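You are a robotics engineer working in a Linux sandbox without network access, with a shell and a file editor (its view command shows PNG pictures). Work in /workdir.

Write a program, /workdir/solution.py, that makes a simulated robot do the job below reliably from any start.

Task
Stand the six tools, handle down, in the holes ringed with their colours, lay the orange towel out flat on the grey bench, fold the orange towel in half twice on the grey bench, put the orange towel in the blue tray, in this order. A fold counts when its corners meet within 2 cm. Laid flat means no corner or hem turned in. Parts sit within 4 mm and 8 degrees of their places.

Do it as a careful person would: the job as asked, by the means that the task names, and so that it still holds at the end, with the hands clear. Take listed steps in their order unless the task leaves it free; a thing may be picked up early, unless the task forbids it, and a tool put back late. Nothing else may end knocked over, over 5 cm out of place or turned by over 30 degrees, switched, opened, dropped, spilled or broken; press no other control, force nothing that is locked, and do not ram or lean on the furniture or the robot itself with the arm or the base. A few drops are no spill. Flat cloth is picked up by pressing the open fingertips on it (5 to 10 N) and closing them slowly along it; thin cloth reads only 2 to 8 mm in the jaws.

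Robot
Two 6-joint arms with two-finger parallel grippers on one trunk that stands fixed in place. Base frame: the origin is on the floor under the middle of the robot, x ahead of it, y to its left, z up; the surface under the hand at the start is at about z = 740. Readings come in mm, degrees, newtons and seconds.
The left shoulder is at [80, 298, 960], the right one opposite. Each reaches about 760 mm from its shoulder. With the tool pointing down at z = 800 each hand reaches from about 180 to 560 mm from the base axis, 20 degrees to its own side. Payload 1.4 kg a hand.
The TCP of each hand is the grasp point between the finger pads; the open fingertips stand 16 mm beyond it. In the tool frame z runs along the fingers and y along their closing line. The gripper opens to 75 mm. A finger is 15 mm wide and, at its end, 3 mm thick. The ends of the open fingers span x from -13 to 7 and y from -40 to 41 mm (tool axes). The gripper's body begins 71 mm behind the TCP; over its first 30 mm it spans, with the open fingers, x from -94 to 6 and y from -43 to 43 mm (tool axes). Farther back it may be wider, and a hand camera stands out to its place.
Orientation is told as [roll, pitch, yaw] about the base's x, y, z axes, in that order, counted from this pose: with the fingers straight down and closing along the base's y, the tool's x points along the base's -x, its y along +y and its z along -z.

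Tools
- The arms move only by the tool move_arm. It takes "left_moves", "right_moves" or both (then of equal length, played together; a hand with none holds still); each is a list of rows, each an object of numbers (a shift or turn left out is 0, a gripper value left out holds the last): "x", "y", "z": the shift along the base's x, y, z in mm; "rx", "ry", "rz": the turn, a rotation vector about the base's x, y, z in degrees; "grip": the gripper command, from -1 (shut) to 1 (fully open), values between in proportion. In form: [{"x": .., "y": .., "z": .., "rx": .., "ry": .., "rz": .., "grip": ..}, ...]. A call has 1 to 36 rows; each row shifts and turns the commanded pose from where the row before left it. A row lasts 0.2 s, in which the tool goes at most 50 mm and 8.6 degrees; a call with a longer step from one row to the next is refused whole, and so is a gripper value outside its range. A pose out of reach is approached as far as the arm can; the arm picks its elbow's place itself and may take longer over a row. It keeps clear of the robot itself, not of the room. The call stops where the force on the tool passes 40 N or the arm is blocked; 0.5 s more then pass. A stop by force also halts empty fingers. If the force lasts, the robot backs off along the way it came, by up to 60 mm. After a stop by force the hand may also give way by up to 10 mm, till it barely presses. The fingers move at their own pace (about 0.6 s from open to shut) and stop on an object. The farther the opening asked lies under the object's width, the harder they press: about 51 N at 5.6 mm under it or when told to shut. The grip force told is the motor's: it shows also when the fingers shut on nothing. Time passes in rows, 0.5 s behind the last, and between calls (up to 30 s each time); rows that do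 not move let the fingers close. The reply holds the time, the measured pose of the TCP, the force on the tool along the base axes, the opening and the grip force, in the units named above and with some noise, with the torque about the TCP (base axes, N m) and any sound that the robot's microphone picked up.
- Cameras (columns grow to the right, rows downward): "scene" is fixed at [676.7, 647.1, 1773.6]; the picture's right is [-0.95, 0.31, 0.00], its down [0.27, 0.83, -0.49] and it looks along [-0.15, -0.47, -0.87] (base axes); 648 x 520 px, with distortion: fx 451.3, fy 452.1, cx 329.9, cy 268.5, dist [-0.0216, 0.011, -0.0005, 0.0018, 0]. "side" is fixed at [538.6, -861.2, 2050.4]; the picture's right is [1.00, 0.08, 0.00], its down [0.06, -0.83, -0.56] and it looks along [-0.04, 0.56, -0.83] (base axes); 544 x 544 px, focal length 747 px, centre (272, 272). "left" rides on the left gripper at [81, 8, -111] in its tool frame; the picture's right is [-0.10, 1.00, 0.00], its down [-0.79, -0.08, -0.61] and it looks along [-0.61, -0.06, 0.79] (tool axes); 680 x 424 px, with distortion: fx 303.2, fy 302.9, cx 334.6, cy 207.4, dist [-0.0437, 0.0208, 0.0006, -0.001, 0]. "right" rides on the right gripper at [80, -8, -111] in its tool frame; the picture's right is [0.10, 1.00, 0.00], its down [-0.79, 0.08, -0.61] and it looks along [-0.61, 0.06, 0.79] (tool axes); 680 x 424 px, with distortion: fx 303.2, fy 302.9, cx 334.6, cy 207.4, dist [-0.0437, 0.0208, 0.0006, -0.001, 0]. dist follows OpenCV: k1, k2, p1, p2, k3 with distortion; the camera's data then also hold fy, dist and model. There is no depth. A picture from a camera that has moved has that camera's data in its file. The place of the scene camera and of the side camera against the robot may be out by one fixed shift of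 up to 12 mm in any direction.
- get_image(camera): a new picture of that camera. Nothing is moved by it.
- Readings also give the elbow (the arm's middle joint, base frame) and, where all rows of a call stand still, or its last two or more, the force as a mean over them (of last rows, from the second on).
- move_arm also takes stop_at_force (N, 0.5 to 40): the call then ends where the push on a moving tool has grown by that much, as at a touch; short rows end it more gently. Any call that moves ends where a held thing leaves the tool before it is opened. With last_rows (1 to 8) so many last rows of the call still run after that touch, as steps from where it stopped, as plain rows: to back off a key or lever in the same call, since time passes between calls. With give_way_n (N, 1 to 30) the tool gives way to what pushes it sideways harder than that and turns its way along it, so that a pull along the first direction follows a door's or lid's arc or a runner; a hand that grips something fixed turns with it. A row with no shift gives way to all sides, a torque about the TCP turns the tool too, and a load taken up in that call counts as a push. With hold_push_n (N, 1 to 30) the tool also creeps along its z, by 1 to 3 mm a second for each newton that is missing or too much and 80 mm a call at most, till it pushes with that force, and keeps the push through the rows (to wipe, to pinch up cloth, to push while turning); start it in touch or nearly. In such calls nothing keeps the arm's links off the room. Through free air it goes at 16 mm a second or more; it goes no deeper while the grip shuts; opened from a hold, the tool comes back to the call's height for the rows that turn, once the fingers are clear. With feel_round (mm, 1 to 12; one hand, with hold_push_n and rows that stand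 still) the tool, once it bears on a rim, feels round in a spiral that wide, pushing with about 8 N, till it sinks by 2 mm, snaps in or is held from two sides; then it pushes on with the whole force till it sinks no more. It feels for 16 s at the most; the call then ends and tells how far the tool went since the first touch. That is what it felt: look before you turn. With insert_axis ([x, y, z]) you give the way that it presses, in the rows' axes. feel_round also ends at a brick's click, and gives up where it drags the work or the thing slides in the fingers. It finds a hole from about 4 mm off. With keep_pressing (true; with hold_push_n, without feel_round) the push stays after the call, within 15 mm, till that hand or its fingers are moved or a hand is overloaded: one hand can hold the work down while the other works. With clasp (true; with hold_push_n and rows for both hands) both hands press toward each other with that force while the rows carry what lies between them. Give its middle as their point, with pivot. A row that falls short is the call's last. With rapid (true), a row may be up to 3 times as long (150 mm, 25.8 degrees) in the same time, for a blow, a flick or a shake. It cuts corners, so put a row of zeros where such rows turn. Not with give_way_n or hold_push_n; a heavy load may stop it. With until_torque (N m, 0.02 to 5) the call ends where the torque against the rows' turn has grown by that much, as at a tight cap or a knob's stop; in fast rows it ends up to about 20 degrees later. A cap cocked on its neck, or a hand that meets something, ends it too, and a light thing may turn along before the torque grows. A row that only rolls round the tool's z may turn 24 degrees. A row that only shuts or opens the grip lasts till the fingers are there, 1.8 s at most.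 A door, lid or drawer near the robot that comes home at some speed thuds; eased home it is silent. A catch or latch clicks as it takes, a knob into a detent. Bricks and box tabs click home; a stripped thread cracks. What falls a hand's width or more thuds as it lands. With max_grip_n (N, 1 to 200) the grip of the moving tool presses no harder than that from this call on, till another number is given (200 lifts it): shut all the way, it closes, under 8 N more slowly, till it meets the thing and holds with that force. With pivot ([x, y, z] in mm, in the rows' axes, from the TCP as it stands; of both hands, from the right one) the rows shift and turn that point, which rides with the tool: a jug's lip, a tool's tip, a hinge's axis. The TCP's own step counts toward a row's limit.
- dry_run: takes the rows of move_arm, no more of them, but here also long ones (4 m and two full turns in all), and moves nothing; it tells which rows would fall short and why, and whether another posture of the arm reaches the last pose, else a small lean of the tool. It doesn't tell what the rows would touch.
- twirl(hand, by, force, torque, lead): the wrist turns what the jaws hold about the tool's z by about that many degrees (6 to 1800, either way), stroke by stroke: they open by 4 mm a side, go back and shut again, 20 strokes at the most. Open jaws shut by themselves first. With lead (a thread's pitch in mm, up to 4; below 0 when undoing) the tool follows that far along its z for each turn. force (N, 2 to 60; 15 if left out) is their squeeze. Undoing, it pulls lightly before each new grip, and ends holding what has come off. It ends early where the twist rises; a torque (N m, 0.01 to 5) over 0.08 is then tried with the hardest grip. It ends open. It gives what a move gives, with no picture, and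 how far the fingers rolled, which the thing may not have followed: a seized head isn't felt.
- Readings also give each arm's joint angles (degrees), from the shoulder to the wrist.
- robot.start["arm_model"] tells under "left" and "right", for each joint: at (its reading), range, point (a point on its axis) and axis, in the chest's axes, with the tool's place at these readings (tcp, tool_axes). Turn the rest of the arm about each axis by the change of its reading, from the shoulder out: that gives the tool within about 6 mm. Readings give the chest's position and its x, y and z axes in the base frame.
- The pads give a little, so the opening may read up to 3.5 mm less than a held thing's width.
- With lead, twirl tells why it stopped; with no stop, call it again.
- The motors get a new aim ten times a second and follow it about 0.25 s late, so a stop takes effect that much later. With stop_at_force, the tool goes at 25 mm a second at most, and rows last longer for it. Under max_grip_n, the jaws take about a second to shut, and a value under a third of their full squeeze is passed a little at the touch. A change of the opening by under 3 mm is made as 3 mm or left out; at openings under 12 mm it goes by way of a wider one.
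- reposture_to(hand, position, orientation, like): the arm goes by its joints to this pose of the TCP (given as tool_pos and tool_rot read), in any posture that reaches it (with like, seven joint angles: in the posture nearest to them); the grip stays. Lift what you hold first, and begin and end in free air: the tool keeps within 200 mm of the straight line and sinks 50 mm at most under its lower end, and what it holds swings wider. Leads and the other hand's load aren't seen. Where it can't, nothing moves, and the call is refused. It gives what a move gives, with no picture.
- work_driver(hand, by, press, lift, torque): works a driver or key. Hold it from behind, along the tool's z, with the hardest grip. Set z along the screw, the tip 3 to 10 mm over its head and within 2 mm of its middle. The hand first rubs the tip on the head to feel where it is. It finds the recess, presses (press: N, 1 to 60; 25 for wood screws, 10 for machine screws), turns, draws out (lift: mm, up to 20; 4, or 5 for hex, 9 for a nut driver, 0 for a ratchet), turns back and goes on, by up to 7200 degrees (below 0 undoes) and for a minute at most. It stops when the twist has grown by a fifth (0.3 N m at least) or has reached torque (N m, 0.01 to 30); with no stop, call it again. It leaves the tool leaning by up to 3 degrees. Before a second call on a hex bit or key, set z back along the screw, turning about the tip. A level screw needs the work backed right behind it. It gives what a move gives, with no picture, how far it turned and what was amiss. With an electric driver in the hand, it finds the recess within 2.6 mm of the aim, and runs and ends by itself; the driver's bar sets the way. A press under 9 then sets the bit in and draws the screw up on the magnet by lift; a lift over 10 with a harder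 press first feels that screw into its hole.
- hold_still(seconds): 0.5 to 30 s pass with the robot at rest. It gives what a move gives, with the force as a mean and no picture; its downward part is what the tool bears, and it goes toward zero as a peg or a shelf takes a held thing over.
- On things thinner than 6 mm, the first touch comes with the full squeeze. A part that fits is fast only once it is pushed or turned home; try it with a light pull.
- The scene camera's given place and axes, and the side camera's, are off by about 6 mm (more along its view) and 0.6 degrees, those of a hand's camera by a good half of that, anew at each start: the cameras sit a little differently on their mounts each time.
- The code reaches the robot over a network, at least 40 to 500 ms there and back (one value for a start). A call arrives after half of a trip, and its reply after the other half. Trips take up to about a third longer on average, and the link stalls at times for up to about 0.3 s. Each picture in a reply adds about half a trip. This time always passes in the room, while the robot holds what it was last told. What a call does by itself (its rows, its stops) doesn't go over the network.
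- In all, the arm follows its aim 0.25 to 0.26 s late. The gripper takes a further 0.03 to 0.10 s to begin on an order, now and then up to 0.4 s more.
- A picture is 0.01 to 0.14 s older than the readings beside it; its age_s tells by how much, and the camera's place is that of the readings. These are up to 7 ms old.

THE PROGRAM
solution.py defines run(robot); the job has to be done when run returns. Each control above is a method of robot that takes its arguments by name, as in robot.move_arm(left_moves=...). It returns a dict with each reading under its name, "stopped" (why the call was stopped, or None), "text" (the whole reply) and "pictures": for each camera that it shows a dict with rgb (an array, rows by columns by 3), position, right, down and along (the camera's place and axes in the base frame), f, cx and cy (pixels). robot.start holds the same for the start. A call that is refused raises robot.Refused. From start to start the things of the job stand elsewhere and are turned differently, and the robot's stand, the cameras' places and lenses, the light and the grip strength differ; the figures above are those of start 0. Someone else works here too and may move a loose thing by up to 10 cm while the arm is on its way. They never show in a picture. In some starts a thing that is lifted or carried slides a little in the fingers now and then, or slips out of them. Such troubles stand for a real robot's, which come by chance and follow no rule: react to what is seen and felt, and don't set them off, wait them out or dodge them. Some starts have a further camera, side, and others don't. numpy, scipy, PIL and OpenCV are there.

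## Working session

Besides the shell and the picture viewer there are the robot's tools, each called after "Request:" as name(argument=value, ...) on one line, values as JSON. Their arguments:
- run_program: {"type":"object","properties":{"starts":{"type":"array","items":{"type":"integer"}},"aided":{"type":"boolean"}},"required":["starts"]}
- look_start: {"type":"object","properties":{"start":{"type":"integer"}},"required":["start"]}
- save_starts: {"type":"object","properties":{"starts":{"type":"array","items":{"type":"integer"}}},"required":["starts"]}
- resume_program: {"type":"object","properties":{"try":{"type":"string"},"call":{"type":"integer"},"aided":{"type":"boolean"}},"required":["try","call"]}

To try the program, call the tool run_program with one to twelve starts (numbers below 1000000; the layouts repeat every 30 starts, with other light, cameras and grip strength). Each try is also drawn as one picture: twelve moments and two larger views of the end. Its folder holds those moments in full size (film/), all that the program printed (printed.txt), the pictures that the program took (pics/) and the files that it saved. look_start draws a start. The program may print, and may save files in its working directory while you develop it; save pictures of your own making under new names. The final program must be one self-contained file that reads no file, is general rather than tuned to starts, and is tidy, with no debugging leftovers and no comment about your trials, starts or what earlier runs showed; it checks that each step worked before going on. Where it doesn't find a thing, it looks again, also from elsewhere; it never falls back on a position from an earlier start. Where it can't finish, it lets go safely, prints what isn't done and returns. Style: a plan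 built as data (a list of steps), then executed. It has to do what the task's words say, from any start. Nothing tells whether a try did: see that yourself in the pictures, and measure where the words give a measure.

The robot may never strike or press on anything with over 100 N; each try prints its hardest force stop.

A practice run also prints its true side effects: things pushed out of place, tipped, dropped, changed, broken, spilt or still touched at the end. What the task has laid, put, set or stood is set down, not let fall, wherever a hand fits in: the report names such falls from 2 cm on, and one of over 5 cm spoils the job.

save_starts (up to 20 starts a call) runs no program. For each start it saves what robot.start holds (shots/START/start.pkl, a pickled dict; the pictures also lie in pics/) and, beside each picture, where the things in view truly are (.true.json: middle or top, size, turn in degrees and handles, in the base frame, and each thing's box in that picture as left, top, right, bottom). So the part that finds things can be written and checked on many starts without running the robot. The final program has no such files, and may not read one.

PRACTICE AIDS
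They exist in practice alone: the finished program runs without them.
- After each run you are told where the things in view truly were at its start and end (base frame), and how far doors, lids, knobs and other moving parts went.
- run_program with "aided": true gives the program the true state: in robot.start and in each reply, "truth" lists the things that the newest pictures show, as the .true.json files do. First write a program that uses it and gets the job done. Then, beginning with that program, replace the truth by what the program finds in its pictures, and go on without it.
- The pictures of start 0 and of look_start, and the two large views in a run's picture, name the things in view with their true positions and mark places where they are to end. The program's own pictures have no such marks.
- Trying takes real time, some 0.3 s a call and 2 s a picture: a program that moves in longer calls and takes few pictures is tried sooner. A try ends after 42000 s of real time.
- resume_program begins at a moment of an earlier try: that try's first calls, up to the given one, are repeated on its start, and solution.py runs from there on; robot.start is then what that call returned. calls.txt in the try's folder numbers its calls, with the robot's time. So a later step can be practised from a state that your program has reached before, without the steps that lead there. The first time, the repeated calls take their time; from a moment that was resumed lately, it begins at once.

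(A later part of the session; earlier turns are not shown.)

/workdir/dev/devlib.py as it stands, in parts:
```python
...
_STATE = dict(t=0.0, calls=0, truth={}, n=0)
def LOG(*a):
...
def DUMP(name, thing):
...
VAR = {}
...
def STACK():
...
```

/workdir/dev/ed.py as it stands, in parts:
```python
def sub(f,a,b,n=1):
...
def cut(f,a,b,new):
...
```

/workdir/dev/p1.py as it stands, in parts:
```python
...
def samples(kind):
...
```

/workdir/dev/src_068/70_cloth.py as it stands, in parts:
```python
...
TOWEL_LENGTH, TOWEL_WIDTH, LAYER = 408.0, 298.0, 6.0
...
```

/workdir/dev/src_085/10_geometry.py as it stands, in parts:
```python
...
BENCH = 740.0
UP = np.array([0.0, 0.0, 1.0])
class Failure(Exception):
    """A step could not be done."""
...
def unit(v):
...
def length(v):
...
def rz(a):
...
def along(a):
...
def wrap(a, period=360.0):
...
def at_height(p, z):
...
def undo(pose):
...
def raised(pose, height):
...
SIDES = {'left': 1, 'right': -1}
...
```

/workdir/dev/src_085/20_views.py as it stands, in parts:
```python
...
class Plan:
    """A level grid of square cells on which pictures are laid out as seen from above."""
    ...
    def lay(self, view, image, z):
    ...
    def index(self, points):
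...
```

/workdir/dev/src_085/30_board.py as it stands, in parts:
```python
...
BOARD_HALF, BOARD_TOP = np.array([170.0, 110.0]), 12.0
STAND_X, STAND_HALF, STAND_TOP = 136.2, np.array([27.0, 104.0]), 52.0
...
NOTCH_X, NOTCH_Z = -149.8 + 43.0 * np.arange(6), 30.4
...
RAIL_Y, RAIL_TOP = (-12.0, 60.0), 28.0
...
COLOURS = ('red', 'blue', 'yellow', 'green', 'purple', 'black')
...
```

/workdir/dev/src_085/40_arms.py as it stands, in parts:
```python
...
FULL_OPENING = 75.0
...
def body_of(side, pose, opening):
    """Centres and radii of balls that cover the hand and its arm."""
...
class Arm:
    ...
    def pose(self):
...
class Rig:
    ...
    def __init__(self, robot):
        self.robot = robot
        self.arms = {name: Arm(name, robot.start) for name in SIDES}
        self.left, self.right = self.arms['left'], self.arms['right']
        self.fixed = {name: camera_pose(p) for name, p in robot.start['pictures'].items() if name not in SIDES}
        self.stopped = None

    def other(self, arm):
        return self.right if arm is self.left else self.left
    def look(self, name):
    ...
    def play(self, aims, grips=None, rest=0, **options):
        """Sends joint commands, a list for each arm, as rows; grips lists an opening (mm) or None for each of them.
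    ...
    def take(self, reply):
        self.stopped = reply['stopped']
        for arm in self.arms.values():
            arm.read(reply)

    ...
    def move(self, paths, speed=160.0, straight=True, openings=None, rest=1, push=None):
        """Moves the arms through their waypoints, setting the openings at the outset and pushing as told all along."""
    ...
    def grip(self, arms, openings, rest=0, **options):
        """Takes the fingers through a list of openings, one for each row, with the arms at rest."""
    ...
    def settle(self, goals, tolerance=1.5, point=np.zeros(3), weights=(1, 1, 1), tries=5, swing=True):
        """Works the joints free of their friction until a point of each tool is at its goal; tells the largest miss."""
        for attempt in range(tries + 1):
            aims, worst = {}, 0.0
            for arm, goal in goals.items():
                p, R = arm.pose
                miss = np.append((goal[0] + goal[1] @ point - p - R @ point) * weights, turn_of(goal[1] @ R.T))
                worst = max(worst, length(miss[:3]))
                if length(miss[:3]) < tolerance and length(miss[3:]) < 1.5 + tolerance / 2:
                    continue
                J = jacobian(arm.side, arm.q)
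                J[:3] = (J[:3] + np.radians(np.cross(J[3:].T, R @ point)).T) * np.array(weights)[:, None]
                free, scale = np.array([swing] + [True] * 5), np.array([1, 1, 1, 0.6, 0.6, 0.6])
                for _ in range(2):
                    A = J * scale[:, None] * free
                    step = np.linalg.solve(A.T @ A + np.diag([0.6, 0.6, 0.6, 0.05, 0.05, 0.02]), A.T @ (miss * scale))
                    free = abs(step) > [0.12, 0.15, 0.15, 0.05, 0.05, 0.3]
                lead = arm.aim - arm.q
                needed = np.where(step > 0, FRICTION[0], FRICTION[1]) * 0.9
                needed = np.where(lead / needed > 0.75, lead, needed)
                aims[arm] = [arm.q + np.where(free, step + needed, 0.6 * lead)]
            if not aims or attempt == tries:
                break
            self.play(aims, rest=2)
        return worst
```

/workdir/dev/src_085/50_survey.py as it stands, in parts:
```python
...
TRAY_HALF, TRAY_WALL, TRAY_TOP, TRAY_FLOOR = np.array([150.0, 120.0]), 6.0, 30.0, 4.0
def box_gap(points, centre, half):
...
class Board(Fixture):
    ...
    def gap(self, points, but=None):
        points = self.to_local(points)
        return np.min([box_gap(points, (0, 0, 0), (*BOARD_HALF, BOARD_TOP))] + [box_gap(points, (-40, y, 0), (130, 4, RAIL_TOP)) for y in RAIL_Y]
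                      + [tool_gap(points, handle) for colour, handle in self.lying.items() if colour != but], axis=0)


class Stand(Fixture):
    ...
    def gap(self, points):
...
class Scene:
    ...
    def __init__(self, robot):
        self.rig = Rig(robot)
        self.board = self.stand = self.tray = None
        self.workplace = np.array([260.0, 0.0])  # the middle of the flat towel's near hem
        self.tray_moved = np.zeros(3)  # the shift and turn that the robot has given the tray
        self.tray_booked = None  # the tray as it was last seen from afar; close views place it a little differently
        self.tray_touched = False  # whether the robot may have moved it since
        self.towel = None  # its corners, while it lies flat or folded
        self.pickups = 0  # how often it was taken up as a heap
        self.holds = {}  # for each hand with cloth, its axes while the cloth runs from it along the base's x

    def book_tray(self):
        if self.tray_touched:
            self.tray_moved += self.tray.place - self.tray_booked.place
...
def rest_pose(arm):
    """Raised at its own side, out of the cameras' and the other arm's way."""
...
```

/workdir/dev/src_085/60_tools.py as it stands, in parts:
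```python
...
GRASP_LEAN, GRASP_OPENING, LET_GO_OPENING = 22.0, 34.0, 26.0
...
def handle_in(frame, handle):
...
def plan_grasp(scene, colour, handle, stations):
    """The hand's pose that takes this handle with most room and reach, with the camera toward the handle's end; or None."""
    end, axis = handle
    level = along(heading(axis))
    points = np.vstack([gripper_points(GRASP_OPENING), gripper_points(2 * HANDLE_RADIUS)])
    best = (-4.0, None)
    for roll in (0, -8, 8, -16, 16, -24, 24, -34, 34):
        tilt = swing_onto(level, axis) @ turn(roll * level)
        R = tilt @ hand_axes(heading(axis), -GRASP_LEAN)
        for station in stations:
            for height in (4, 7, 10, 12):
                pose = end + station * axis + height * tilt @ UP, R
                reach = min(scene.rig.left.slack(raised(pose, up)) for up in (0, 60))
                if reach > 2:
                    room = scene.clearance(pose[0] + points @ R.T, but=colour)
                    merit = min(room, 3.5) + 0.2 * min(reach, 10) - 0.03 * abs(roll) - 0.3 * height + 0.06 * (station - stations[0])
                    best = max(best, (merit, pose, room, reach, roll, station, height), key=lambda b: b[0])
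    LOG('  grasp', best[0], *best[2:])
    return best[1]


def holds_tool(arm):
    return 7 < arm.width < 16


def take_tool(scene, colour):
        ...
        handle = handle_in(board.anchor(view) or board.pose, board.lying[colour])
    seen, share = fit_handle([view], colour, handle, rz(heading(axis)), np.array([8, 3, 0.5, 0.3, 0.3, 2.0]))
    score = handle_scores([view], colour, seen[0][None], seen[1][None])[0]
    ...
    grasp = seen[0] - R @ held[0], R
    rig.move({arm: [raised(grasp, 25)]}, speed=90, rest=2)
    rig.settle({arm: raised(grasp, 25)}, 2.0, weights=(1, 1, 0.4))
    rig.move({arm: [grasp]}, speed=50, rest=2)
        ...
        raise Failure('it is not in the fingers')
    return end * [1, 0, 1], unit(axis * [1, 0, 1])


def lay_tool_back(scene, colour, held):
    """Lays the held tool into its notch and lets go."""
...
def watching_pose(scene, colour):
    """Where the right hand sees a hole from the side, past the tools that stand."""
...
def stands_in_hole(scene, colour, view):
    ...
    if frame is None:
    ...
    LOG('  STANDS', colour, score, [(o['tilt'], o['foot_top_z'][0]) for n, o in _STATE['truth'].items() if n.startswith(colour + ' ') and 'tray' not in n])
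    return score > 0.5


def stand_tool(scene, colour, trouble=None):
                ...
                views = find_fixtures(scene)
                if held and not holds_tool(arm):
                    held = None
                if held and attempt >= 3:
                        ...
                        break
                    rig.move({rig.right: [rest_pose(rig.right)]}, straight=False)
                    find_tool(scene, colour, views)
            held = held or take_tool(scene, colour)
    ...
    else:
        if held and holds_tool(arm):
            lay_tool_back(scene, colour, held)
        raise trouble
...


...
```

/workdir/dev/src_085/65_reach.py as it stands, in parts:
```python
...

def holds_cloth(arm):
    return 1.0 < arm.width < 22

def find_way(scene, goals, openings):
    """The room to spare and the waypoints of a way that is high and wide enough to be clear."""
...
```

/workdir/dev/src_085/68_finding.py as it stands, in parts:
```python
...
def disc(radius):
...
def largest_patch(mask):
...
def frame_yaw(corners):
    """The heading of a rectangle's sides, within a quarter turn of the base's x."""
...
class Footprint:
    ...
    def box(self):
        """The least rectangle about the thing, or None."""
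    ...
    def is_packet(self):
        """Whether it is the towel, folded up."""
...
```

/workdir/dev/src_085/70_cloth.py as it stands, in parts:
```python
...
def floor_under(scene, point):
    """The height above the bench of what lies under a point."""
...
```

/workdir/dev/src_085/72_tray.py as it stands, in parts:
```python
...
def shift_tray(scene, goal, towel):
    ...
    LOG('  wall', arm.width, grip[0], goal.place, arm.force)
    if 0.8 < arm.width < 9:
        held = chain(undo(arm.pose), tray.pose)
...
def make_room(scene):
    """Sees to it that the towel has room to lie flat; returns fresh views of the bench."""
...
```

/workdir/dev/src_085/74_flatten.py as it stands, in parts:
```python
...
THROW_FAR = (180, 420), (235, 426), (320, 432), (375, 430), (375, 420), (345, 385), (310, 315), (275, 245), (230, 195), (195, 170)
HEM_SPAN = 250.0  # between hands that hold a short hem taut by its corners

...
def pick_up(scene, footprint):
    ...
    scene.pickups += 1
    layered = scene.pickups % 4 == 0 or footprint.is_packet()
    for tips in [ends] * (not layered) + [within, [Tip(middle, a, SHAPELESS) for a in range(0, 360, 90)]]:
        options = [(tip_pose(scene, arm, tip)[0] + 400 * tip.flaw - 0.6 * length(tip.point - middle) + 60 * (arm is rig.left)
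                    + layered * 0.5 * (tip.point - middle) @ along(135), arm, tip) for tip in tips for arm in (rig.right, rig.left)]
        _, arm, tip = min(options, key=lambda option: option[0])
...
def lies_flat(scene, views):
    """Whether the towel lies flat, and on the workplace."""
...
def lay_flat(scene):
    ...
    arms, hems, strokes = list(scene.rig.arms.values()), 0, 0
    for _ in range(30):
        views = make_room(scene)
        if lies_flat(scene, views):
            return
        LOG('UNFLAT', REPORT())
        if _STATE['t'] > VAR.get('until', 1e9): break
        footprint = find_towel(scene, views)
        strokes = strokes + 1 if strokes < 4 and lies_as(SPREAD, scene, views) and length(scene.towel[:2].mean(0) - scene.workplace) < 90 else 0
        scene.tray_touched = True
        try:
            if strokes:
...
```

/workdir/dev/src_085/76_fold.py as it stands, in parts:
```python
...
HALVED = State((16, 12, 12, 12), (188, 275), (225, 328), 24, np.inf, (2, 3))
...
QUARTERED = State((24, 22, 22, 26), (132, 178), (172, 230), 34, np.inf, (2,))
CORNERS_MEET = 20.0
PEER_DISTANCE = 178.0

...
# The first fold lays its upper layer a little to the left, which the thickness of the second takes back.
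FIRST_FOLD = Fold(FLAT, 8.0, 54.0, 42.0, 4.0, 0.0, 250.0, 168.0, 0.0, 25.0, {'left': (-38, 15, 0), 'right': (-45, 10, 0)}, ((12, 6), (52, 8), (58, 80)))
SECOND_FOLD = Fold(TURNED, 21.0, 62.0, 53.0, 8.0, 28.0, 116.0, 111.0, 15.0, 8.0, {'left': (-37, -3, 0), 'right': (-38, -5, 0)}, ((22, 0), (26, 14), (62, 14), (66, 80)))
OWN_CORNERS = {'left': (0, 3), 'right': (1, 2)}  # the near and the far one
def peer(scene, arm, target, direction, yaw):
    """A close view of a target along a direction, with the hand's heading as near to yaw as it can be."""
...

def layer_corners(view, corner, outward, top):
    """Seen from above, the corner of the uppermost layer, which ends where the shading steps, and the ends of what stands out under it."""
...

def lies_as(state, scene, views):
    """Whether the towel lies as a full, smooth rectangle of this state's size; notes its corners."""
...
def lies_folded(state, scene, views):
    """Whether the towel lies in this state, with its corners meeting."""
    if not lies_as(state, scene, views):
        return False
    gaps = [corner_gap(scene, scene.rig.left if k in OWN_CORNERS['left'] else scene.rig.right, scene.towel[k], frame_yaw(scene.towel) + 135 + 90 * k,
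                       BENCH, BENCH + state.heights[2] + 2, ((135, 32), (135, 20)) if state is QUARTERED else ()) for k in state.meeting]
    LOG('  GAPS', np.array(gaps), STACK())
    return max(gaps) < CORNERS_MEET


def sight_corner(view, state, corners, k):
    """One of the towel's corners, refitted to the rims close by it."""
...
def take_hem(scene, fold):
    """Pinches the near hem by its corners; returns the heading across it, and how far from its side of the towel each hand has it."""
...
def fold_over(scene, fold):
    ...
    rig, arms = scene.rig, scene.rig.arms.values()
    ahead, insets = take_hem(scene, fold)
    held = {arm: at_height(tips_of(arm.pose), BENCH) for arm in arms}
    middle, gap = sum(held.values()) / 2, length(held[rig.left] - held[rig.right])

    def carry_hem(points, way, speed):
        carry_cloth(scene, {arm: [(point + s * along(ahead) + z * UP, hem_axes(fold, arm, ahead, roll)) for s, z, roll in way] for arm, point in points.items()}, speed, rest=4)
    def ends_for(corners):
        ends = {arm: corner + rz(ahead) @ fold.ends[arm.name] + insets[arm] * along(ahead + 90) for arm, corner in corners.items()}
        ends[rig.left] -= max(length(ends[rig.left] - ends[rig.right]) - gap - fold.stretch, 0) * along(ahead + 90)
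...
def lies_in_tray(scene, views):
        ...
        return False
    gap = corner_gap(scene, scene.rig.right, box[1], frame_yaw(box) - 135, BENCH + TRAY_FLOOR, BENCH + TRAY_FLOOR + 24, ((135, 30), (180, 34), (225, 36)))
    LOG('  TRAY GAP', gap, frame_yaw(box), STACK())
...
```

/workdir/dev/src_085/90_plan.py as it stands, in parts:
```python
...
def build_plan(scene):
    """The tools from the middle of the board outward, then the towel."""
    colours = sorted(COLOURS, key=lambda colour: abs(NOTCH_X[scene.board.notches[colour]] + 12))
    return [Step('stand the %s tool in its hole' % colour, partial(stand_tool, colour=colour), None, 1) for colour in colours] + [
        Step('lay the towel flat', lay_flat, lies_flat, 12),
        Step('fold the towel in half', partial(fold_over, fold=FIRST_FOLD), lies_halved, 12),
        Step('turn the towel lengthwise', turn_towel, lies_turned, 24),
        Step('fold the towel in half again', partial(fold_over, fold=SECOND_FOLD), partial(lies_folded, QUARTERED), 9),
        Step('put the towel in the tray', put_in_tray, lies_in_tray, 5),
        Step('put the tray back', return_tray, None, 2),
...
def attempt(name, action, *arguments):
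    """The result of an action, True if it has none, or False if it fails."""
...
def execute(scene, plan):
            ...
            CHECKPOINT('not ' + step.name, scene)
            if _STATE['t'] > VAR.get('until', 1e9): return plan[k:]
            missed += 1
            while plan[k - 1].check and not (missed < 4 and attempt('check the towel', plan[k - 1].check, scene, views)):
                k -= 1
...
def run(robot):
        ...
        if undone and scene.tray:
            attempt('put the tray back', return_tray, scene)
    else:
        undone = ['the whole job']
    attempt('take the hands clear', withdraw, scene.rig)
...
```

```bash
cd /workdir/dev; cat > /tmp/e.py <<'EOF'
from ed import *
# ---- arms
sub('40_arms.py',"        self.stopped = None\n\n    def other","        self.stopped, self.time = None, 0.0\n\n    def other")
sub('40_arms.py',"        self.stopped = reply['stopped']\n","        self.stopped, self.time = reply['stopped'], reply['t']\n")
sub('40_arms.py',"""            self.play(aims, rest=2)
        return worst""","""            if not self.play(aims, rest=2):
                return np.inf
        return worst""")
# ---- survey
sub('50_survey.py',"""        return np.min([box_gap(points, (0, 0, 0), (*BOARD_HALF, BOARD_TOP))] + [box_gap(points, (-40, y, 0), (130, 4, RAIL_TOP)) for y in RAIL_Y]
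""","""        return np.min([box_gap(points, (0, 0, 0), (*BOARD_HALF, BOARD_TOP)), box_gap(points, (STAND_X, 0, 0), (*STAND_HALF, STAND_TOP))]
                      + [box_gap(points, (-40, y, 0), (130, 4, RAIL_TOP)) for y in RAIL_Y]
""")
sub('50_survey.py',"""        self.pickups = 0  # how often it was taken up as a heap
""","""        self.pickups = 0  # how often it was taken up as a heap
        self.open_side = None  # the heading in which its own corners lie, while it is folded
        self.gaps = {}  # how far apart these were last seen in each folded state
        self.trim = self.overshoot = 0.0  # how much farther the second fold is laid, and how far too far it then came to lie
""")
# ---- tools
sub('60_tools.py',"""                    merit = min(room, 3.5) + 0.2 * min(reach, 10) - 0.03 * abs(roll) - 0.3 * height + 0.06 * (station - stations[0])
                    best = max(best, (merit, pose, room, reach, roll, station, height), key=lambda b: b[0])
""","""                    merit = min(room, 3.5) + 0.2 * min(reach, 10) - 0.03 * abs(roll) - 0.3 * height + 0.06 * (station - stations[0])
                    if merit > best[0]:
                        centres, radii = body_of(scene.rig.left.side, pose, GRASP_OPENING)
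                        merit += 0.3 * min((scene.stand.gap(centres[:9]) - radii[:9]).min() - 8, 0)
                        best = max(best, (merit, pose, room, reach, roll, station, height), key=lambda b: b[0])
""")
cut('60_tools.py',"    rig.move({arm: [raised(grasp, 25)]}, speed=90, rest=2)\n","    return end * [1, 0, 1]","""    arrived = (rig.move({arm: [raised(grasp, 25)]}, speed=90, rest=2) and rig.settle({arm: raised(grasp, 25)}, 2.0, weights=(1, 1, 0.4)) < 8
               and rig.move({arm: [grasp]}, speed=50, rest=2) and rig.settle({arm: grasp}, 1.3) < 3.5)
    LOG('  settled', arrived, arm.pose[0] - grasp[0])
    if arrived:
        rig.grip([arm], [24, 16, 0], rest=2)
    if not (arrived and holds_tool(arm)):
        rig.grip([arm], [GRASP_OPENING], rest=2)
        rig.move({arm: [raised(grasp, 55)]}, speed=60)
        raise Failure('the fingers do not get hold of it')
    end, axis = handle_in(undo(arm.pose), seen)
    del board.lying[colour]
    rig.move({arm: [raised(grasp, 25)]}, speed=60, rest=0)
""")
sub('60_tools.py',"    return score > 0.5\n","    return score > 0.4\n")
cut('60_tools.py',"                if held and not holds_tool(arm):\n","                    rig.move({rig.right: [rest_pose(rig.right)]}, straight=False)\n","""                if held and not is_holding(arm):
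                    held = None
                if held and (attempt >= 3 or not holds_tool(arm)):
                    held = lay_tool_back(scene, colour, held)
                if not held:
                    rig.move({arm: [rest_pose(arm)], rig.right: [watching_pose(scene, colour)]}, straight=False, openings={arm: FULL_OPENING}, rest=3)
                    if any(stands_in_hole(scene, colour, view) for view in [rig.look('right'), *views] if view.name in SIDES):
                        break
""")
sub('60_tools.py',"        if held and holds_tool(arm):\n            lay_tool_back","        if held and is_holding(arm):\n            lay_tool_back")
sub('60_tools.py',"def holds_tool(arm):","def is_holding(arm):\n    return 1.0 < arm.width < 22\n\n\ndef holds_tool(arm):")
cut('65_reach.py',"def holds_cloth(arm):","def find_way","")
for f in ('65_reach.py','70_cloth.py'): sub(f,'holds_cloth','is_holding',0)
# ---- tray
sub('72_tray.py',"if 0.8 < arm.width < 9:","if arm.width < 9:")
# ---- flatten
sub('74_flatten.py',"""    layered = scene.pickups % 4 == 0 or footprint.is_packet()
""","""    layered = scene.open_side is not None or scene.pickups % 4 == 0 or footprint.is_packet()
    toward, scene.open_side = 0.5 * layered * along(-45) if scene.open_side is None else 1.5 * along(scene.open_side), None
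""")
sub('74_flatten.py',"+ layered * 0.5 * (tip.point - middle) @ along(135), arm, tip)","- (tip.point - middle) @ toward, arm, tip)")
sub('74_flatten.py',"    for _ in range(30):\n        views = make_room(scene)","    while scene.rig.time < TIME_LIMIT:\n        views = make_room(scene)")
sub('74_flatten.py',"        if _STATE['t'] > VAR.get('until', 1e9): break\n","")
sub('74_flatten.py',"        if lies_flat(scene, views):\n            return\n","        if lies_flat(scene, views):\n            scene.open_side = None\n            return\n")
sub('74_flatten.py',"HEM_SPAN = 250.0","TIME_LIMIT = 5400.0  # s, after which the towel is left as it is\nHEM_SPAN = 250.0")
# ---- fold
sub('76_fold.py',"{'left': (-38, 15, 0), 'right': (-45, 10, 0)}","{'left': (-38, 16, 0), 'right': (-47, 11, 0)}")
sub('76_fold.py',"{'left': (-37, -3, 0), 'right': (-38, -5, 0)}","{'left': (-39, 1, 0), 'right': (-41, -1, 0)}")
sub('76_fold.py',"CORNERS_MEET = 20.0\n","""CORNERS_MEET = 22.0  # the 2 cm, as measured between the cloth's outer rims
# The gap that is taken, against the time: narrow while there is time to fold anew, and at last any.
PATIENCE = (1000, 4200, 4800), (20.3, CORNERS_MEET, 60)
""")
cut('76_fold.py',"def layer_corners(","def lies_as(",'''def around_corner(view, corner, z):
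    """A fine plan of a corner's surroundings, and the cells in which the view shows the towel at this level."""
    plan = Plan(corner[:2] - 75, corner[:2] + 75, 0.5)
    cloth = (plan.lay(view, view.towel.astype(np.float32), z) > 0.5) & (length(plan.xy - corner[:2]) < 75)
    if cloth.sum() < 2000:
        raise Failure('its corner is not in view')
    return plan, cloth


def outmost(plan, mask, outward):
    out = plan.xy[mask] @ along(outward)[:2]
    return plan.xy[mask][out > out.max() - 1].mean(0)


def layer_corners(view, corner, outward, top):
    """Seen from above, the corner of the uppermost layer, which ends where the shading steps, and the ends of what stands out under it."""
    plan, stack = around_corner(view, corner, top)
    shading = plan.lay(view, np.log(view.rgb[..., :2].astype(np.float32).sum(2) + 10), top)
    fine, coarse = (np.dstack(np.gradient(cv2.GaussianBlur(shading, (0, 0), s), plan.cell)) for s in (1.6, 5.6))
    steps = length(fine - coarse)
    even = steps < max(3.5 * np.median(steps[stack]), 0.008)
    upper = largest_patch(cv2.morphologyEx((stack & even).astype(np.uint8), cv2.MORPH_OPEN, disc(12)) > 0)
    return [outmost(plan, upper, outward) + 5.3 * along(outward)[:2]] + [outmost(plan, stack, outward + swerve) for swerve in (-28, 0, 28)]


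def corner_gap(scene, arm, corner, outward, floor, layers):
    """How far the corners that lie stacked at one corner of the towel are apart; the lowest of four is looked for from the side."""
    top = floor + LAYER * layers + 1
    above = peer(scene, arm, at_height(corner, top), -UP, outward + 180)
    if above is None:
        return np.inf
    points = layer_corners(above, corner, outward, top)
    beside = layers > 2 and peer(scene, arm, at_height(points[2], (floor + top) / 2), unit(along(outward + 135) - 0.6 * UP), outward + 135)
    DUMP('peer', ([above, beside or None], corner, outward, floor, top, (), np.array(STACK())))
    if beside:
        points.append(outmost(*around_corner(beside, points[2], floor - 2), outward - 22))
    LOG('  PEER', _STATE['n'], arm.name, floor, layers, cdist(points, points).max(), ((np.array(points[1:]) - points[0]) @ rz(outward + 45)[:2, :2]).round().tolist(), STACK())
    if beside and length(points[4] - points[2]) < 3.5:
        return np.inf  # an upper layer hangs down before it
    if beside and floor == BENCH:
        scene.overshoot = np.clip(5 + (points[0] - points[4]) @ along(outward + 45)[:2], -14, 14)
    return cdist(points, points).max()


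def will_do(scene, where, gap):
    """Notes the gap between the corners, and tells whether to go on with it."""
    scene.gaps[where] = gap
    return min(gap, 59) < np.interp(scene.rig.time, *PATIENCE)


''')
cut('76_fold.py',"    gaps = [corner_gap(scene","def sight_corner",'''    gaps = [corner_gap(scene, scene.rig.left if k in OWN_CORNERS['left'] else scene.rig.right, scene.towel[k], frame_yaw(scene.towel) + 135 + 90 * k,
                       BENCH, 4 // len(state.meeting)) for k in state.meeting]
    LOG('  GAPS', np.array(gaps), STACK())
    return will_do(scene, 'in the first fold' if state is HALVED else 'in the second fold', max(gaps))


''')
sub('76_fold.py',"""    ahead, insets = take_hem(scene, fold)
""","""    ahead, insets = take_hem(scene, fold)
    scene.trim, scene.overshoot, scene.open_side = scene.trim - 0.4 * scene.overshoot, 0.0, -45
    LOG('  trim', scene.trim)
    trim = np.clip(scene.trim, -10, 10) * (fold is SECOND_FOLD)
""")
sub('76_fold.py',"corner + rz(ahead) @ fold.ends[arm.name] + insets[arm] * along(ahead + 90) for","corner + rz(ahead) @ np.add(fold.ends[arm.name], (trim, insets[arm], 0)) for")
sub('76_fold.py',"    scene.tray_touched = True\n    inward = lay_packet","    scene.tray_touched, scene.open_side = True, scene.tray.yaw - 135\n    inward = lay_packet")
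cut('76_fold.py',"    gap = corner_gap(scene, scene.rig.right, box[1]",None,"""    return will_do(scene, 'in the tray', corner_gap(scene, scene.rig.right, box[1], frame_yaw(box) - 135, BENCH + TRAY_FLOOR, 4))
""")
# ---- plan
sub('90_plan.py','''    """The tools from the middle of the board outward, then the towel."""
    colours = sorted(COLOURS, key=lambda colour: abs(NOTCH_X[scene.board.notches[colour]] + 12))
''','''    """First the tools that lie next to the stand, while it leaves the wrist room, and each half from the middle outward; then the towel."""
    colours = sorted(COLOURS, key=lambda colour: (3, 4, 5, 2, 1, 0).index(scene.board.notches[colour]))
''')
sub('90_plan.py',"            if _STATE['t'] > VAR.get('until', 1e9): return plan[k:]\n","")
EOF
PYTHONPATH=. python3 /tmp/e.py; grep -n "NOTCH_X =" src/*; grep -n "'t'" devlib.py | head; cat full.py; grep -n "holds_cloth" src/* *.py | head
```

```text
9:        print('%6.1f #%d' % (_STATE['t'], _STATE['calls']), *[round(float(x), 2) if isinstance(x, (float, np.floating)) else x for x in a], file=f)
32:        _STATE['t'] = r.get('t', _STATE['t'])
36:        odd = {k: v for k, v in r.items() if not any(s in k for s in ('tool_', 'ft_force', 'torque', 'gripper_', 'joint angles', 'elbow', 'chest', 'truth', 'pictures', 'text', 'arm_model', 'joints allow', 'mean force', 'taken', 'stops so far', 'stopped in')) and k != 't' and v}
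96:            if abs(float(t) - robot.start['t']) < 1.5 and os.path.exists(path):
98:                d = sum(length(forward(a.side, a.q)[0] - robot.start[a.name + '_tool_pos']) for a in s.rig.arms.values()) + abs(float(t) - robot.start['t'])
MAIN_VAR = dict(until=1000)
```

```bash
cd /workdir/dev; cat > /tmp/e.py <<'EOF'
from ed import *
sub('90_plan.py',"lay_flat, lies_flat, 12","lay_flat, lies_flat, 16")
sub('90_plan.py',"lies_halved, 12","lies_halved, 16")
sub('90_plan.py',"lies_turned, 24","lies_turned, 32")
sub('90_plan.py',"QUARTERED), 9","QUARTERED), 14")
sub('90_plan.py',"lies_in_tray, 5","lies_in_tray, 9")
sub('90_plan.py',"            missed += 1\n","            if scene.rig.time > TIME_LIMIT:\n                break\n            missed += 1\n")
sub('90_plan.py',"""            attempt('put the tray back', return_tray, scene)
""","""            attempt('put the tray back', return_tray, scene)
        undone = undone or ['make the corners meet ' + where for where, gap in scene.gaps.items() if gap > CORNERS_MEET]
""")
sub('76_fold.py',"    if not lies_as(state, scene, views):\n        return False\n    gaps","    if not lies_as(state, scene, views) or floor_under(scene, at_height(scene.towel.mean(0), BENCH)):\n        return False\n    gaps")
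EOF
PYTHONPATH=. python3 /tmp/e.py; cat > full.py <<'EOF'
MAIN_VAR = dict()
TIME_LIMIT = 2700.0
PATIENCE = (1000, 2200, 2700), (20.3, CORNERS_MEET, 60)
EOF
cat g1.py; cat build.sh; sed -n 1,60p src/30_board.py
```

```text
# offline dry run with a drawn world
exec(open('/workdir/dev/f1.py').read().split("if __name__")[0])
CHECKPOINT=ORDER=lambda *a:None
def dry(s,verbose):
    global LOG
    sc,d=scene_of(s); fake(sc); rig=sc.rig; tr=d['blue tray']; W=dict(tray=Tray((*tr.get('centre',tr.get('top'))[:2],tr['yaw']+90)))
    for a in rig.arms.values(): a.q=a.joints_for(rest_pose(a)); a.aim=a.q.copy()
    A=np.array(d['orange towel']['own_corners'][2][:2]); c=np.array(d['orange towel']['centre'][:2])
    W['towel']=np.array([A,A+130*along(85)[:2],c+[0,110],c+[-90,20],c+[-50,-70],A+130*along(172)[:2]]);W['h']=6
    pics=rig.robot.start['pictures']
    def look_(n):
        v=View(n,dict(pics[n]),rig.fixed[n] if n in rig.fixed else rig.arms[n].camera()); im=np.full_like(v.rgb,100)
        g=v.on_level(np.stack(np.meshgrid(np.arange(im.shape[1]),np.arange(im.shape[0])),-1)+.5,BENCH); g1=v.on_level(np.stack(np.meshgrid(np.arange(im.shape[1]),np.arange(im.shape[0])),-1)+.5,BENCH+30)
        plan=Plan((0,-700),(1000,600),1.0)
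        for poly,h,col in ((W['tray'].corners,30,(30,70,130)),(W['towel'],W['h'],(170,85,35))):
            m=plan.fill(poly)
            for k in (0,.5,1): im[plan.read(m,g+(g1-g)*k*h/30)>.5]=col
        v.rgb=im
        if n in rig.arms: rig.arms[n].hide_gripper(v)
        return v
    rig.look=look_
    G=globals(); saved={}
    def hook(name,after=None,before=None):
        f=saved[name]=G[name]
        def g(*a,**k):
            before and before(); r=f(*a,**k); after and after(); return r
        G[name]=g
    o=lambda *p:sc.workplace+np.array(p,float)
    def tr_(): h=o(25,-170);u=along(40)[:2];v=along(130)[:2];e=h+350*u; W['towel']=np.array([e,e-70*u+70*v,h+60*u+50*v,h+60*u-50*v,e-70*u-70*v])
    def st(t,h=6): return lambda:W.update(towel=t(),h=h)
    hook('trail',before=tr_); hook('shift_tray',after=lambda:W.update(tray=Tray(sc.tray.place)))
    hook('trade_corner',before=st(lambda:np.array([o(20,200),o(20,-200),o(240,-85),o(180,-25),o(200,57)])-[0,sc.workplace[1]]))
    hook('lay_near',after=st(lambda:rectangle(o(203,-12),2,(162,145))))
    hook('lay_far',after=st(lambda:rectangle(o(193,-13),-4,(190,148)))); hook('smooth',after=st(lambda:rectangle(o(203,3),2,(204,148))))
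    def apex(): W['towel']=rectangle(o(150,2),1,(60,149)) if W['h']==6 else rectangle(o(150,0),-2,(58,102))
    hook('take_hem',after=apex)
    hook('fold_over',after=lambda:W.update(towel=rectangle(o(106,-4),-2,(102,154)),h=12) if W['h']==6 else W.update(towel=rectangle(o(133,0),-2,(77,102)),h=22))
    hook('turn_towel',after=st(lambda:rectangle(o(160,0),-2,(154,102)),12))
    hook('put_in_tray',after=st(lambda:rectangle(sc.tray.pose[0],0,(102,77)),22))
    saved['stretch']=G['stretch']; G['stretch']=lambda scene:(saved['stretch'](scene),450)[1]
    saved['TOWEL']=G['TOWEL']; G['TOWEL']=lambda:np.array([[900,900,0.]]*4)
    lines=[]; LOG=lambda *a:lines.append(' '.join(str(round(float(x),2) if isinstance(x,(float,np.floating)) else x) for x in a))
    t=time.time(); VAR.update(until=1,rng=np.random.default_rng(0))
    try: left=execute(sc,[Step('', lambda s: None, None, 1)] + [s._replace(tries=1) for s in build_plan(sc)[6:-1]])
    finally:
        G.update(saved)
        if verbose: print('\n'.join(l[:330] for l in lines))
    import re
    worst=[(int(m[2]),int(m[3]),k) for k,l in enumerate(lines) if 'carry' in l or 'stages' in l for m in re.findall(r'(-?\d+)/(-?\d+)/(-?\d+)/(-?\d+)',l)]
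    print(s,'left',[x.name for x in left][:1],[l[:80] for l in lines if 'TROUBLE' in l],'slack',min(worst),'room',min(w[1:] for w in worst),'travel',min((float(l.split()[-1]),k) for k,l in enumerate(lines) if 'travel' in l),round(time.time()-t))
for s in sys.argv[2:]: dry(int(s),int(sys.argv[1]))
#!/bin/bash
# usage: build.sh main.py
cd /workdir; cat dev/src/[0-9]*.py dev/devlib.py "$1" > solution.py && python3 -c "
import ast;ast.parse(open('/workdir/solution.py').read())" && date


# ---------------------------------------------------------------- the tool board
# The board's frame lies on the bench under its middle, x toward the stand, y toward the handles' ends.

BOARD_HALF, BOARD_TOP = np.array([170.0, 110.0]), 12.0
STAND_X, STAND_HALF, STAND_TOP = 136.2, np.array([27.0, 104.0]), 52.0
RING_PITCH, RING_RADIUS, HOLE_DEPTH = 34.0, 13.1, 32.0
NOTCH_X, NOTCH_Z = -149.8 + 43.0 * np.arange(6), 30.4
HANDLE_RADIUS, HANDLE_LENGTH, HANDLE_END_Y = 6.5, 110.0, 80.0
TOOL_LENGTH, HEAD_RADIUS, END_RADIUS = 155.0, 11.0, 4.0
RAIL_Y, RAIL_TOP = (-12.0, 60.0), 28.0
# Direction in Lab space in which each colour stands out from wood, stone and bench.
CONTRAST = {'red': (0, 1, 0), 'yellow': (0.2, 0, 1), 'green': (0, -1, 0), 'blue': (0, 0, -1), 'purple': (0, 0.6, -0.8),
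            'black': (-0.6, 0, -0.8), 'wood': (0, 0, 1), 'stone': (1, 0, 0)}
COLOURS = ('red', 'blue', 'yellow', 'green', 'purple', 'black')


def hole_place(index):
    return np.array([STAND_X, (index - 2.5) * RING_PITCH, STAND_TOP])


def board_outline(grow=0.0):
    return np.array([[-1, -1, 0], [1, -1, 0], [1, 1, 0], [-1, 1, 0]]) * np.append(BOARD_HALF + grow, 0)


class Outline:
    """Model edges: points, tangents, the direction into the thing, and its colour contrast."""

    def __init__(self):
        self.rows = []

    def line(self, a, b, count, inward, colour):
        a, b = np.asarray(a, float), np.asarray(b, float)
        for s in (np.arange(count) + 0.5) / count:
            self.rows.append([a + s * (b - a), unit(b - a), inward, CONTRAST[colour]])

    def ring(self, centre, colour):
        for a in np.arange(14) * 360 / 14:
            self.rows.append([centre + RING_RADIUS * along(a), along(a + 90), -along(a), CONTRAST[colour]])

    def handle(self, end, axis, eye, colour, count=10, with_end=False):
        """The two flanks of a handle, the rim at its ferrule and perhaps its end, as seen from eye."""
        toward = eye - end - (eye - end) @ axis * axis
        near = HANDLE_RADIUS / max(length(toward), 2 * HANDLE_RADIUS)
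        toward = unit(toward)
        side = np.cross(axis, toward)
        for sign in (-1, 1):
            normal = near * toward + sign * np.sqrt(1 - near ** 2) * side
            flank = end + HANDLE_RADIUS * normal
            self.line(flank + 6 * axis, flank + (HANDLE_LENGTH - 5) * axis, count, -normal, colour)
        rim = end + HANDLE_LENGTH * axis
        for a in (-0.5, 0.0, 0.5):
            normal = np.cos(a) * toward + np.sin(a) * side
            self.rows.append([rim + HANDLE_RADIUS * normal, np.cross(axis, normal), -axis, CONTRAST[colour]])
            if with_end:
                normal = normal * np.sign((eye - end) @ axis)
                self.rows.append([end + END_RADIUS * normal, np.cross(axis, normal), axis, CONTRAST[colour]])

    def arrays(self):
```

```bash
cd /workdir/dev; sed -i "s/^CHECKPOINT=ORDER=lambda \*a:None/CHECKPOINT=ORDER=lambda *a:None\nPATIENCE=(0,1),(70,70)/" g1.py; python3 g1.py 1 2 2>&1 | grep -E "PEER|GAPS|TROUBLE|left \[|DONE|Error|trim|Trace|File" | cut -c1-220; python3 - <<'EOF'
import sys; sys.path.insert(0,'/workdir/dev')
from p1 import *
for f,views,corner,outward,floor,top,slants,stack in samples('half'):
    pts=np.array(layer_corners(views[0],corner,outward,top-1))
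    k=0 if wrap(outward)>0 else 2
    d=(stack[k+1]-stack[k]); R=rz(0)[:2,:2]
    print(f.split('start')[1][:8],int(outward),'true %.0f'%length(d[:2]),d.round(),'meas %.0f'%cdist(pts,pts).max(),(pts[0]-pts[1:]).round().tolist())
EOF
```

```text
  tip left [530.   8. 740.] -140.76 0.8 seen [538.  14. 740.] -140.21 0.06 | [] None
  flaps left [([484, -86], 0.09), ([446, 56], 0.14), ([478, -82], 0.8)] | [] None
  tip left [484. -86. 740.] 169.01 0.09 seen [484. -88. 740.] 164.49 0.03 | [] None
  tip left [282.  88. 740.] -44.73 0.02 seen [280.  86. 740.] -41.48 0.04 | [] None
DONE lay the towel flat  | [[0.0,0.0,0.0],[0.0,0.0,0.0],[0.0,0.0,0.0],[0.0,0.0,0.0]]
  sight left [[-0.0, 0.0], [-0.0, 1.0], [0.0, 1.0], [-1.0, 1.0]] [312. 280.  40. 224.] 1.0
  trim 0.0
  PEER 0 right 740.0 2 4.16 [[2.0, -3.0], [3.0, -3.0], [3.0, -2.0]] | [[0.0,0.0,0.0],[0.0,0.0,0.0],[0.0,0.0,0.0],[0.0,0.0,0.0]]
   peer left [457.8 105.7 753. ] [-0. -0. -1.] 583.04 0.0 -136.96 24.74 44.85
  PEER 0 left 740.0 2 3.9 [[2.0, -3.0], [3.0, -3.0], [3.0, -2.0]] | [[0.0,0.0,0.0],[0.0,0.0,0.0],[0.0,0.0,0.0],[0.0,0.0,0.0]]
  GAPS [4.2 3.9] | [[0.0,0.0,0.0],[0.0,0.0,0.0],[0.0,0.0,0.0],[0.0,0.0,0.0]]
DONE fold the towel in half  | [[0.0,0.0,0.0],[0.0,0.0,0.0],[0.0,0.0,0.0],[0.0,0.0,0.0]]
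DONE turn the towel lengthwise  | [[0.0,0.0,0.0],[0.0,0.0,0.0],[0.0,0.0,0.0],[0.0,0.0,0.0]]
  sight left [[-0.0, 1.0], [-0.0, 1.0], [-0.0, 0.0], [1.0, 2.0]] [232. 256. 104. 224.] 1.0
  trim 0.0
  PEER 0 right 740.0 4 3.93 [[2.0, -3.0], [3.0, -3.0], [3.0, -2.0], [1.0, 0.0]] | [[0.0,0.0,0.0],[0.0,0.0,0.0],[0.0,0.0,0.0],[0.0,0.0,0.0]]
  GAPS [inf] | [[0.0,0.0,0.0],[0.0,0.0,0.0],[0.0,0.0,0.0],[0.0,0.0,0.0]]
DONE fold the towel in half again  | [[0.0,0.0,0.0],[0.0,0.0,0.0],[0.0,0.0,0.0],[0.0,0.0,0.0]]
  PEER 0 right 744.0 4 7.95 [[4.0, -5.0], [4.0, -5.0], [5.0, -3.0], [3.0, -7.0]] | [[0.0,0.0,0.0],[0.0,0.0,0.0],[0.0,0.0,0.0],[0.0,0.0,0.0]]
DONE put the towel in the tray  | [[0.0,0.0,0.0],[0.0,0.0,0.0],[0.0,0.0,0.0],[0.0,0.0,0.0]]
2 left [] [] slack (6, 60, 48) room (11, 194) travel (13.54, 170) 35
121/d040 317 true 19 [ 1. 19.  4.] meas 20 [[1.0, 20.0], [-1.0, 19.0], [-2.0, 16.0]]
121/d041 407 true 9 [1. 9. 6.] meas 5 [[-4.0, 3.0], [-3.0, 1.0], [-2.0, 1.0]]
124/d038 315 true 17 [ 9. 14.  3.] meas 21 [[10.0, 18.0], [8.0, 17.0], [-2.0, 1.0]]
124/d039 405 true 10 [ 1. 10. 11.] meas 6 [[-4.0, 5.0], [-3.0, 3.0], [-1.0, 2.0]]
124/d087 314 true 27 [20. 18.  0.] meas 28 [[17.0, 20.0], [7.0, 11.0], [-3.0, 1.0]]
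124/d088 404 true 6 [ 1.  6. 15.] meas 4 [[-4.0, 3.0], [-3.0, 1.0], [-2.0, 0.0]]
130/d043 305 true 15 [ 4. 14.  5.] meas 17 [[6.0, 16.0], [3.0, 15.0], [2.0, 14.0]]
130/d044 395 true 14 [14. -2.  6.] meas 5 [[-3.0, 4.0], [-2.0, 0.0], [-2.0, 0.0]]
130/d091 313 true 26 [-11.  24.  30.] meas 5 [[4.0, -1.0], [0.0, -2.0], [-0.0, -4.0]]
130/d092 403 true 46 [-45.  10.  12.] meas 30 [[-28.0, 11.0], [-28.0, 9.0], [-19.0, 6.0]]
131/d039 315 true 11 [ 2. 11.  7.] meas 14 [[3.0, 14.0], [2.0, 13.0], [-2.0, 3.0]]
131/d040 405 true 5 [2. 5. 7.] meas 6 [[-3.0, 5.0], [-2.0, 3.0], [2.0, 1.0]]
131/d082 317 true 14 [ 1. 14. 18.] meas 11 [[1.0, 11.0], [-2.0, 10.0], [-3.0, 7.0]]
131/d083 407 true 7 [5. 5. 6.] meas 4 [[-0.0, 4.0], [-0.0, 2.0], [3.0, 2.0]]
132/d035 315 true 22 [ 7. 21.  5.] meas 25 [[7.0, 24.0], [5.0, 23.0], [0.0, 10.0]]
132/d036 405 true 13 [-3. 13. 10.] meas 7 [[-3.0, 6.0], [-1.0, 2.0], [1.0, 1.0]]
132/d078 316 true 18 [-1. 18.  6.] meas 20 [[-1.0, 20.0], [-2.0, 19.0], [-3.0, 16.0]]
132/d079 406 true 9 [-5.  8. 13.] meas 14 [[-7.0, 11.0], [-1.0, 2.0], [0.0, 2.0]]
133/d061 313 true 15 [ 2. 15.  8.] meas 16 [[1.0, 16.0], [-1.0, 15.0], [-2.0, 13.0]]
133/d062 403 true 15 [-11.  10.  19.] meas 16 [[-12.0, 8.0], [-7.0, 1.0], [-1.0, -4.0]]
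134/d040 315 true 13 [ 4. 12.  6.] meas 15 [[3.0, 13.0], [2.0, 13.0], [-3.0, -1.0]]
134/d041 405 true 4 [ 2.  4. 11.] meas 7 [[-4.0, 5.0], [-2.0, 0.0], [0.0, -1.0]]
134/d081 313 true 14 [ 2. 14.  5.] meas 17 [[2.0, 17.0], [0.0, 16.0], [-1.0, 12.0]]
134/d082 403 true 20 [-18.   8.  21.] meas 29 [[-20.0, 14.0], [-19.0, 12.0], [5.0, -2.0]]
136/d058 314 true 12 [-3. 12.  7.] meas 15 [[0.0, 15.0], [-1.0, 15.0], [-3.0, 11.0]]
136/d059 404 true 9 [2. 9. 5.] meas 6 [[-3.0, 5.0], [-2.0, 2.0], [-0.0, 1.0]]
186/d044 315 true 28 [19. 21.  4.] meas 29 [[16.0, 21.0], [15.0, 21.0], [-3.0, -0.0]]
186/d045 405 true 7 [-6.  4.  5.] meas 12 [[-9.0, 8.0], [-8.0, 6.0], [1.0, 1.0]]
186/d091 315 true 19 [12. 15. -5.] meas 22 [[13.0, 16.0], [9.0, 12.0], [-2.0, -0.0]]
186/d092 405 true 9 [0. 9. 9.] meas 7 [[-3.0, 6.0], [-2.0, 2.0], [0.0, 2.0]]
189/d061 316 true 10 [ 3. 10.  4.] meas 13 [[4.0, 13.0], [2.0, 12.0], [-3.0, 2.0]]
189/d062 406 true 7 [ 0.  7. 10.] meas 4 [[-3.0, 3.0], [-2.0, 2.0], [-1.0, 1.0]]
189/d092 317 true 11 [ 1. 11.  6.] meas 13 [[3.0, 13.0], [1.0, 12.0], [-2.0, 4.0]]
189/d093 407 true 3 [-3.  1.  6.] meas 9 [[-6.0, 7.0], [-4.0, 4.0], [2.0, 2.0]]
195/d049 314 true 23 [11. 20. 18.] meas 26 [[10.0, 21.0], [9.0, 21.0], [-2.0, -1.0]]
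195/d050 404 true 9 [-1.  9. 14.] meas 7 [[-3.0, 5.0], [-2.0, 1.0], [2.0, 0.0]]
199/d057 317 true 18 [ 8. 16.  3.] meas 21 [[10.0, 16.0], [8.0, 16.0], [-1.0, -1.0]]
199/d058 407 true 13 [-5. 12.  6.] meas 14 [[-6.0, 12.0], [-2.0, 2.0], [0.0, 1.0]]
```

```bash
cd /workdir/dev; cat > /tmp/e.py <<'EOF'
from ed import *
cut('76_fold.py',"CORNERS_MEET = 22.0","PEER_DISTANCE","""CORNERS_MEET = 20.0
# The gap that is taken, against the time: narrow while there is time to fold anew, and at last any.
PATIENCE = (1000, 4200, 4800), (19.0, CORNERS_MEET, 60)
HEM_BULGE = {2: 2.8, 4: 1.5}  # how much wider the gap looks between so many layers
""")
sub('76_fold.py',"    return cdist(points, points).max()\n","    return cdist(points, points).max() - HEM_BULGE[layers]\n")
EOF
PYTHONPATH=. python3 /tmp/e.py; cat > full.py <<'EOF'
MAIN_VAR = dict()
TIME_LIMIT = 2700.0
PATIENCE = (1000, 2200, 2700), (19.0, CORNERS_MEET, 60)
EOF
cd /workdir; dev/build.sh dev/full.py; tail -5 solution.py; python3 -c "
import solution; print(solution.PATIENCE, solution.run)"; df -h /workdir | tail -1; du -sh runs
```

```text
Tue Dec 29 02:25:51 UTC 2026
def STACK():
    return (TOWEL()[VAR['order']] if 'order' in VAR else np.zeros((4, 3))).view(_Rows)
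MAIN_VAR = dict()
TIME_LIMIT = 2700.0
PATIENCE = (1000, 2200, 2700), (19.0, CORNERS_MEET, 60)
((1000, 2200, 2700), (19.0, 20.0, 60)) <function run at 0x7f262db20fe0>
/dev/vda        252G   28G   54G  34% /
26G	runs
```

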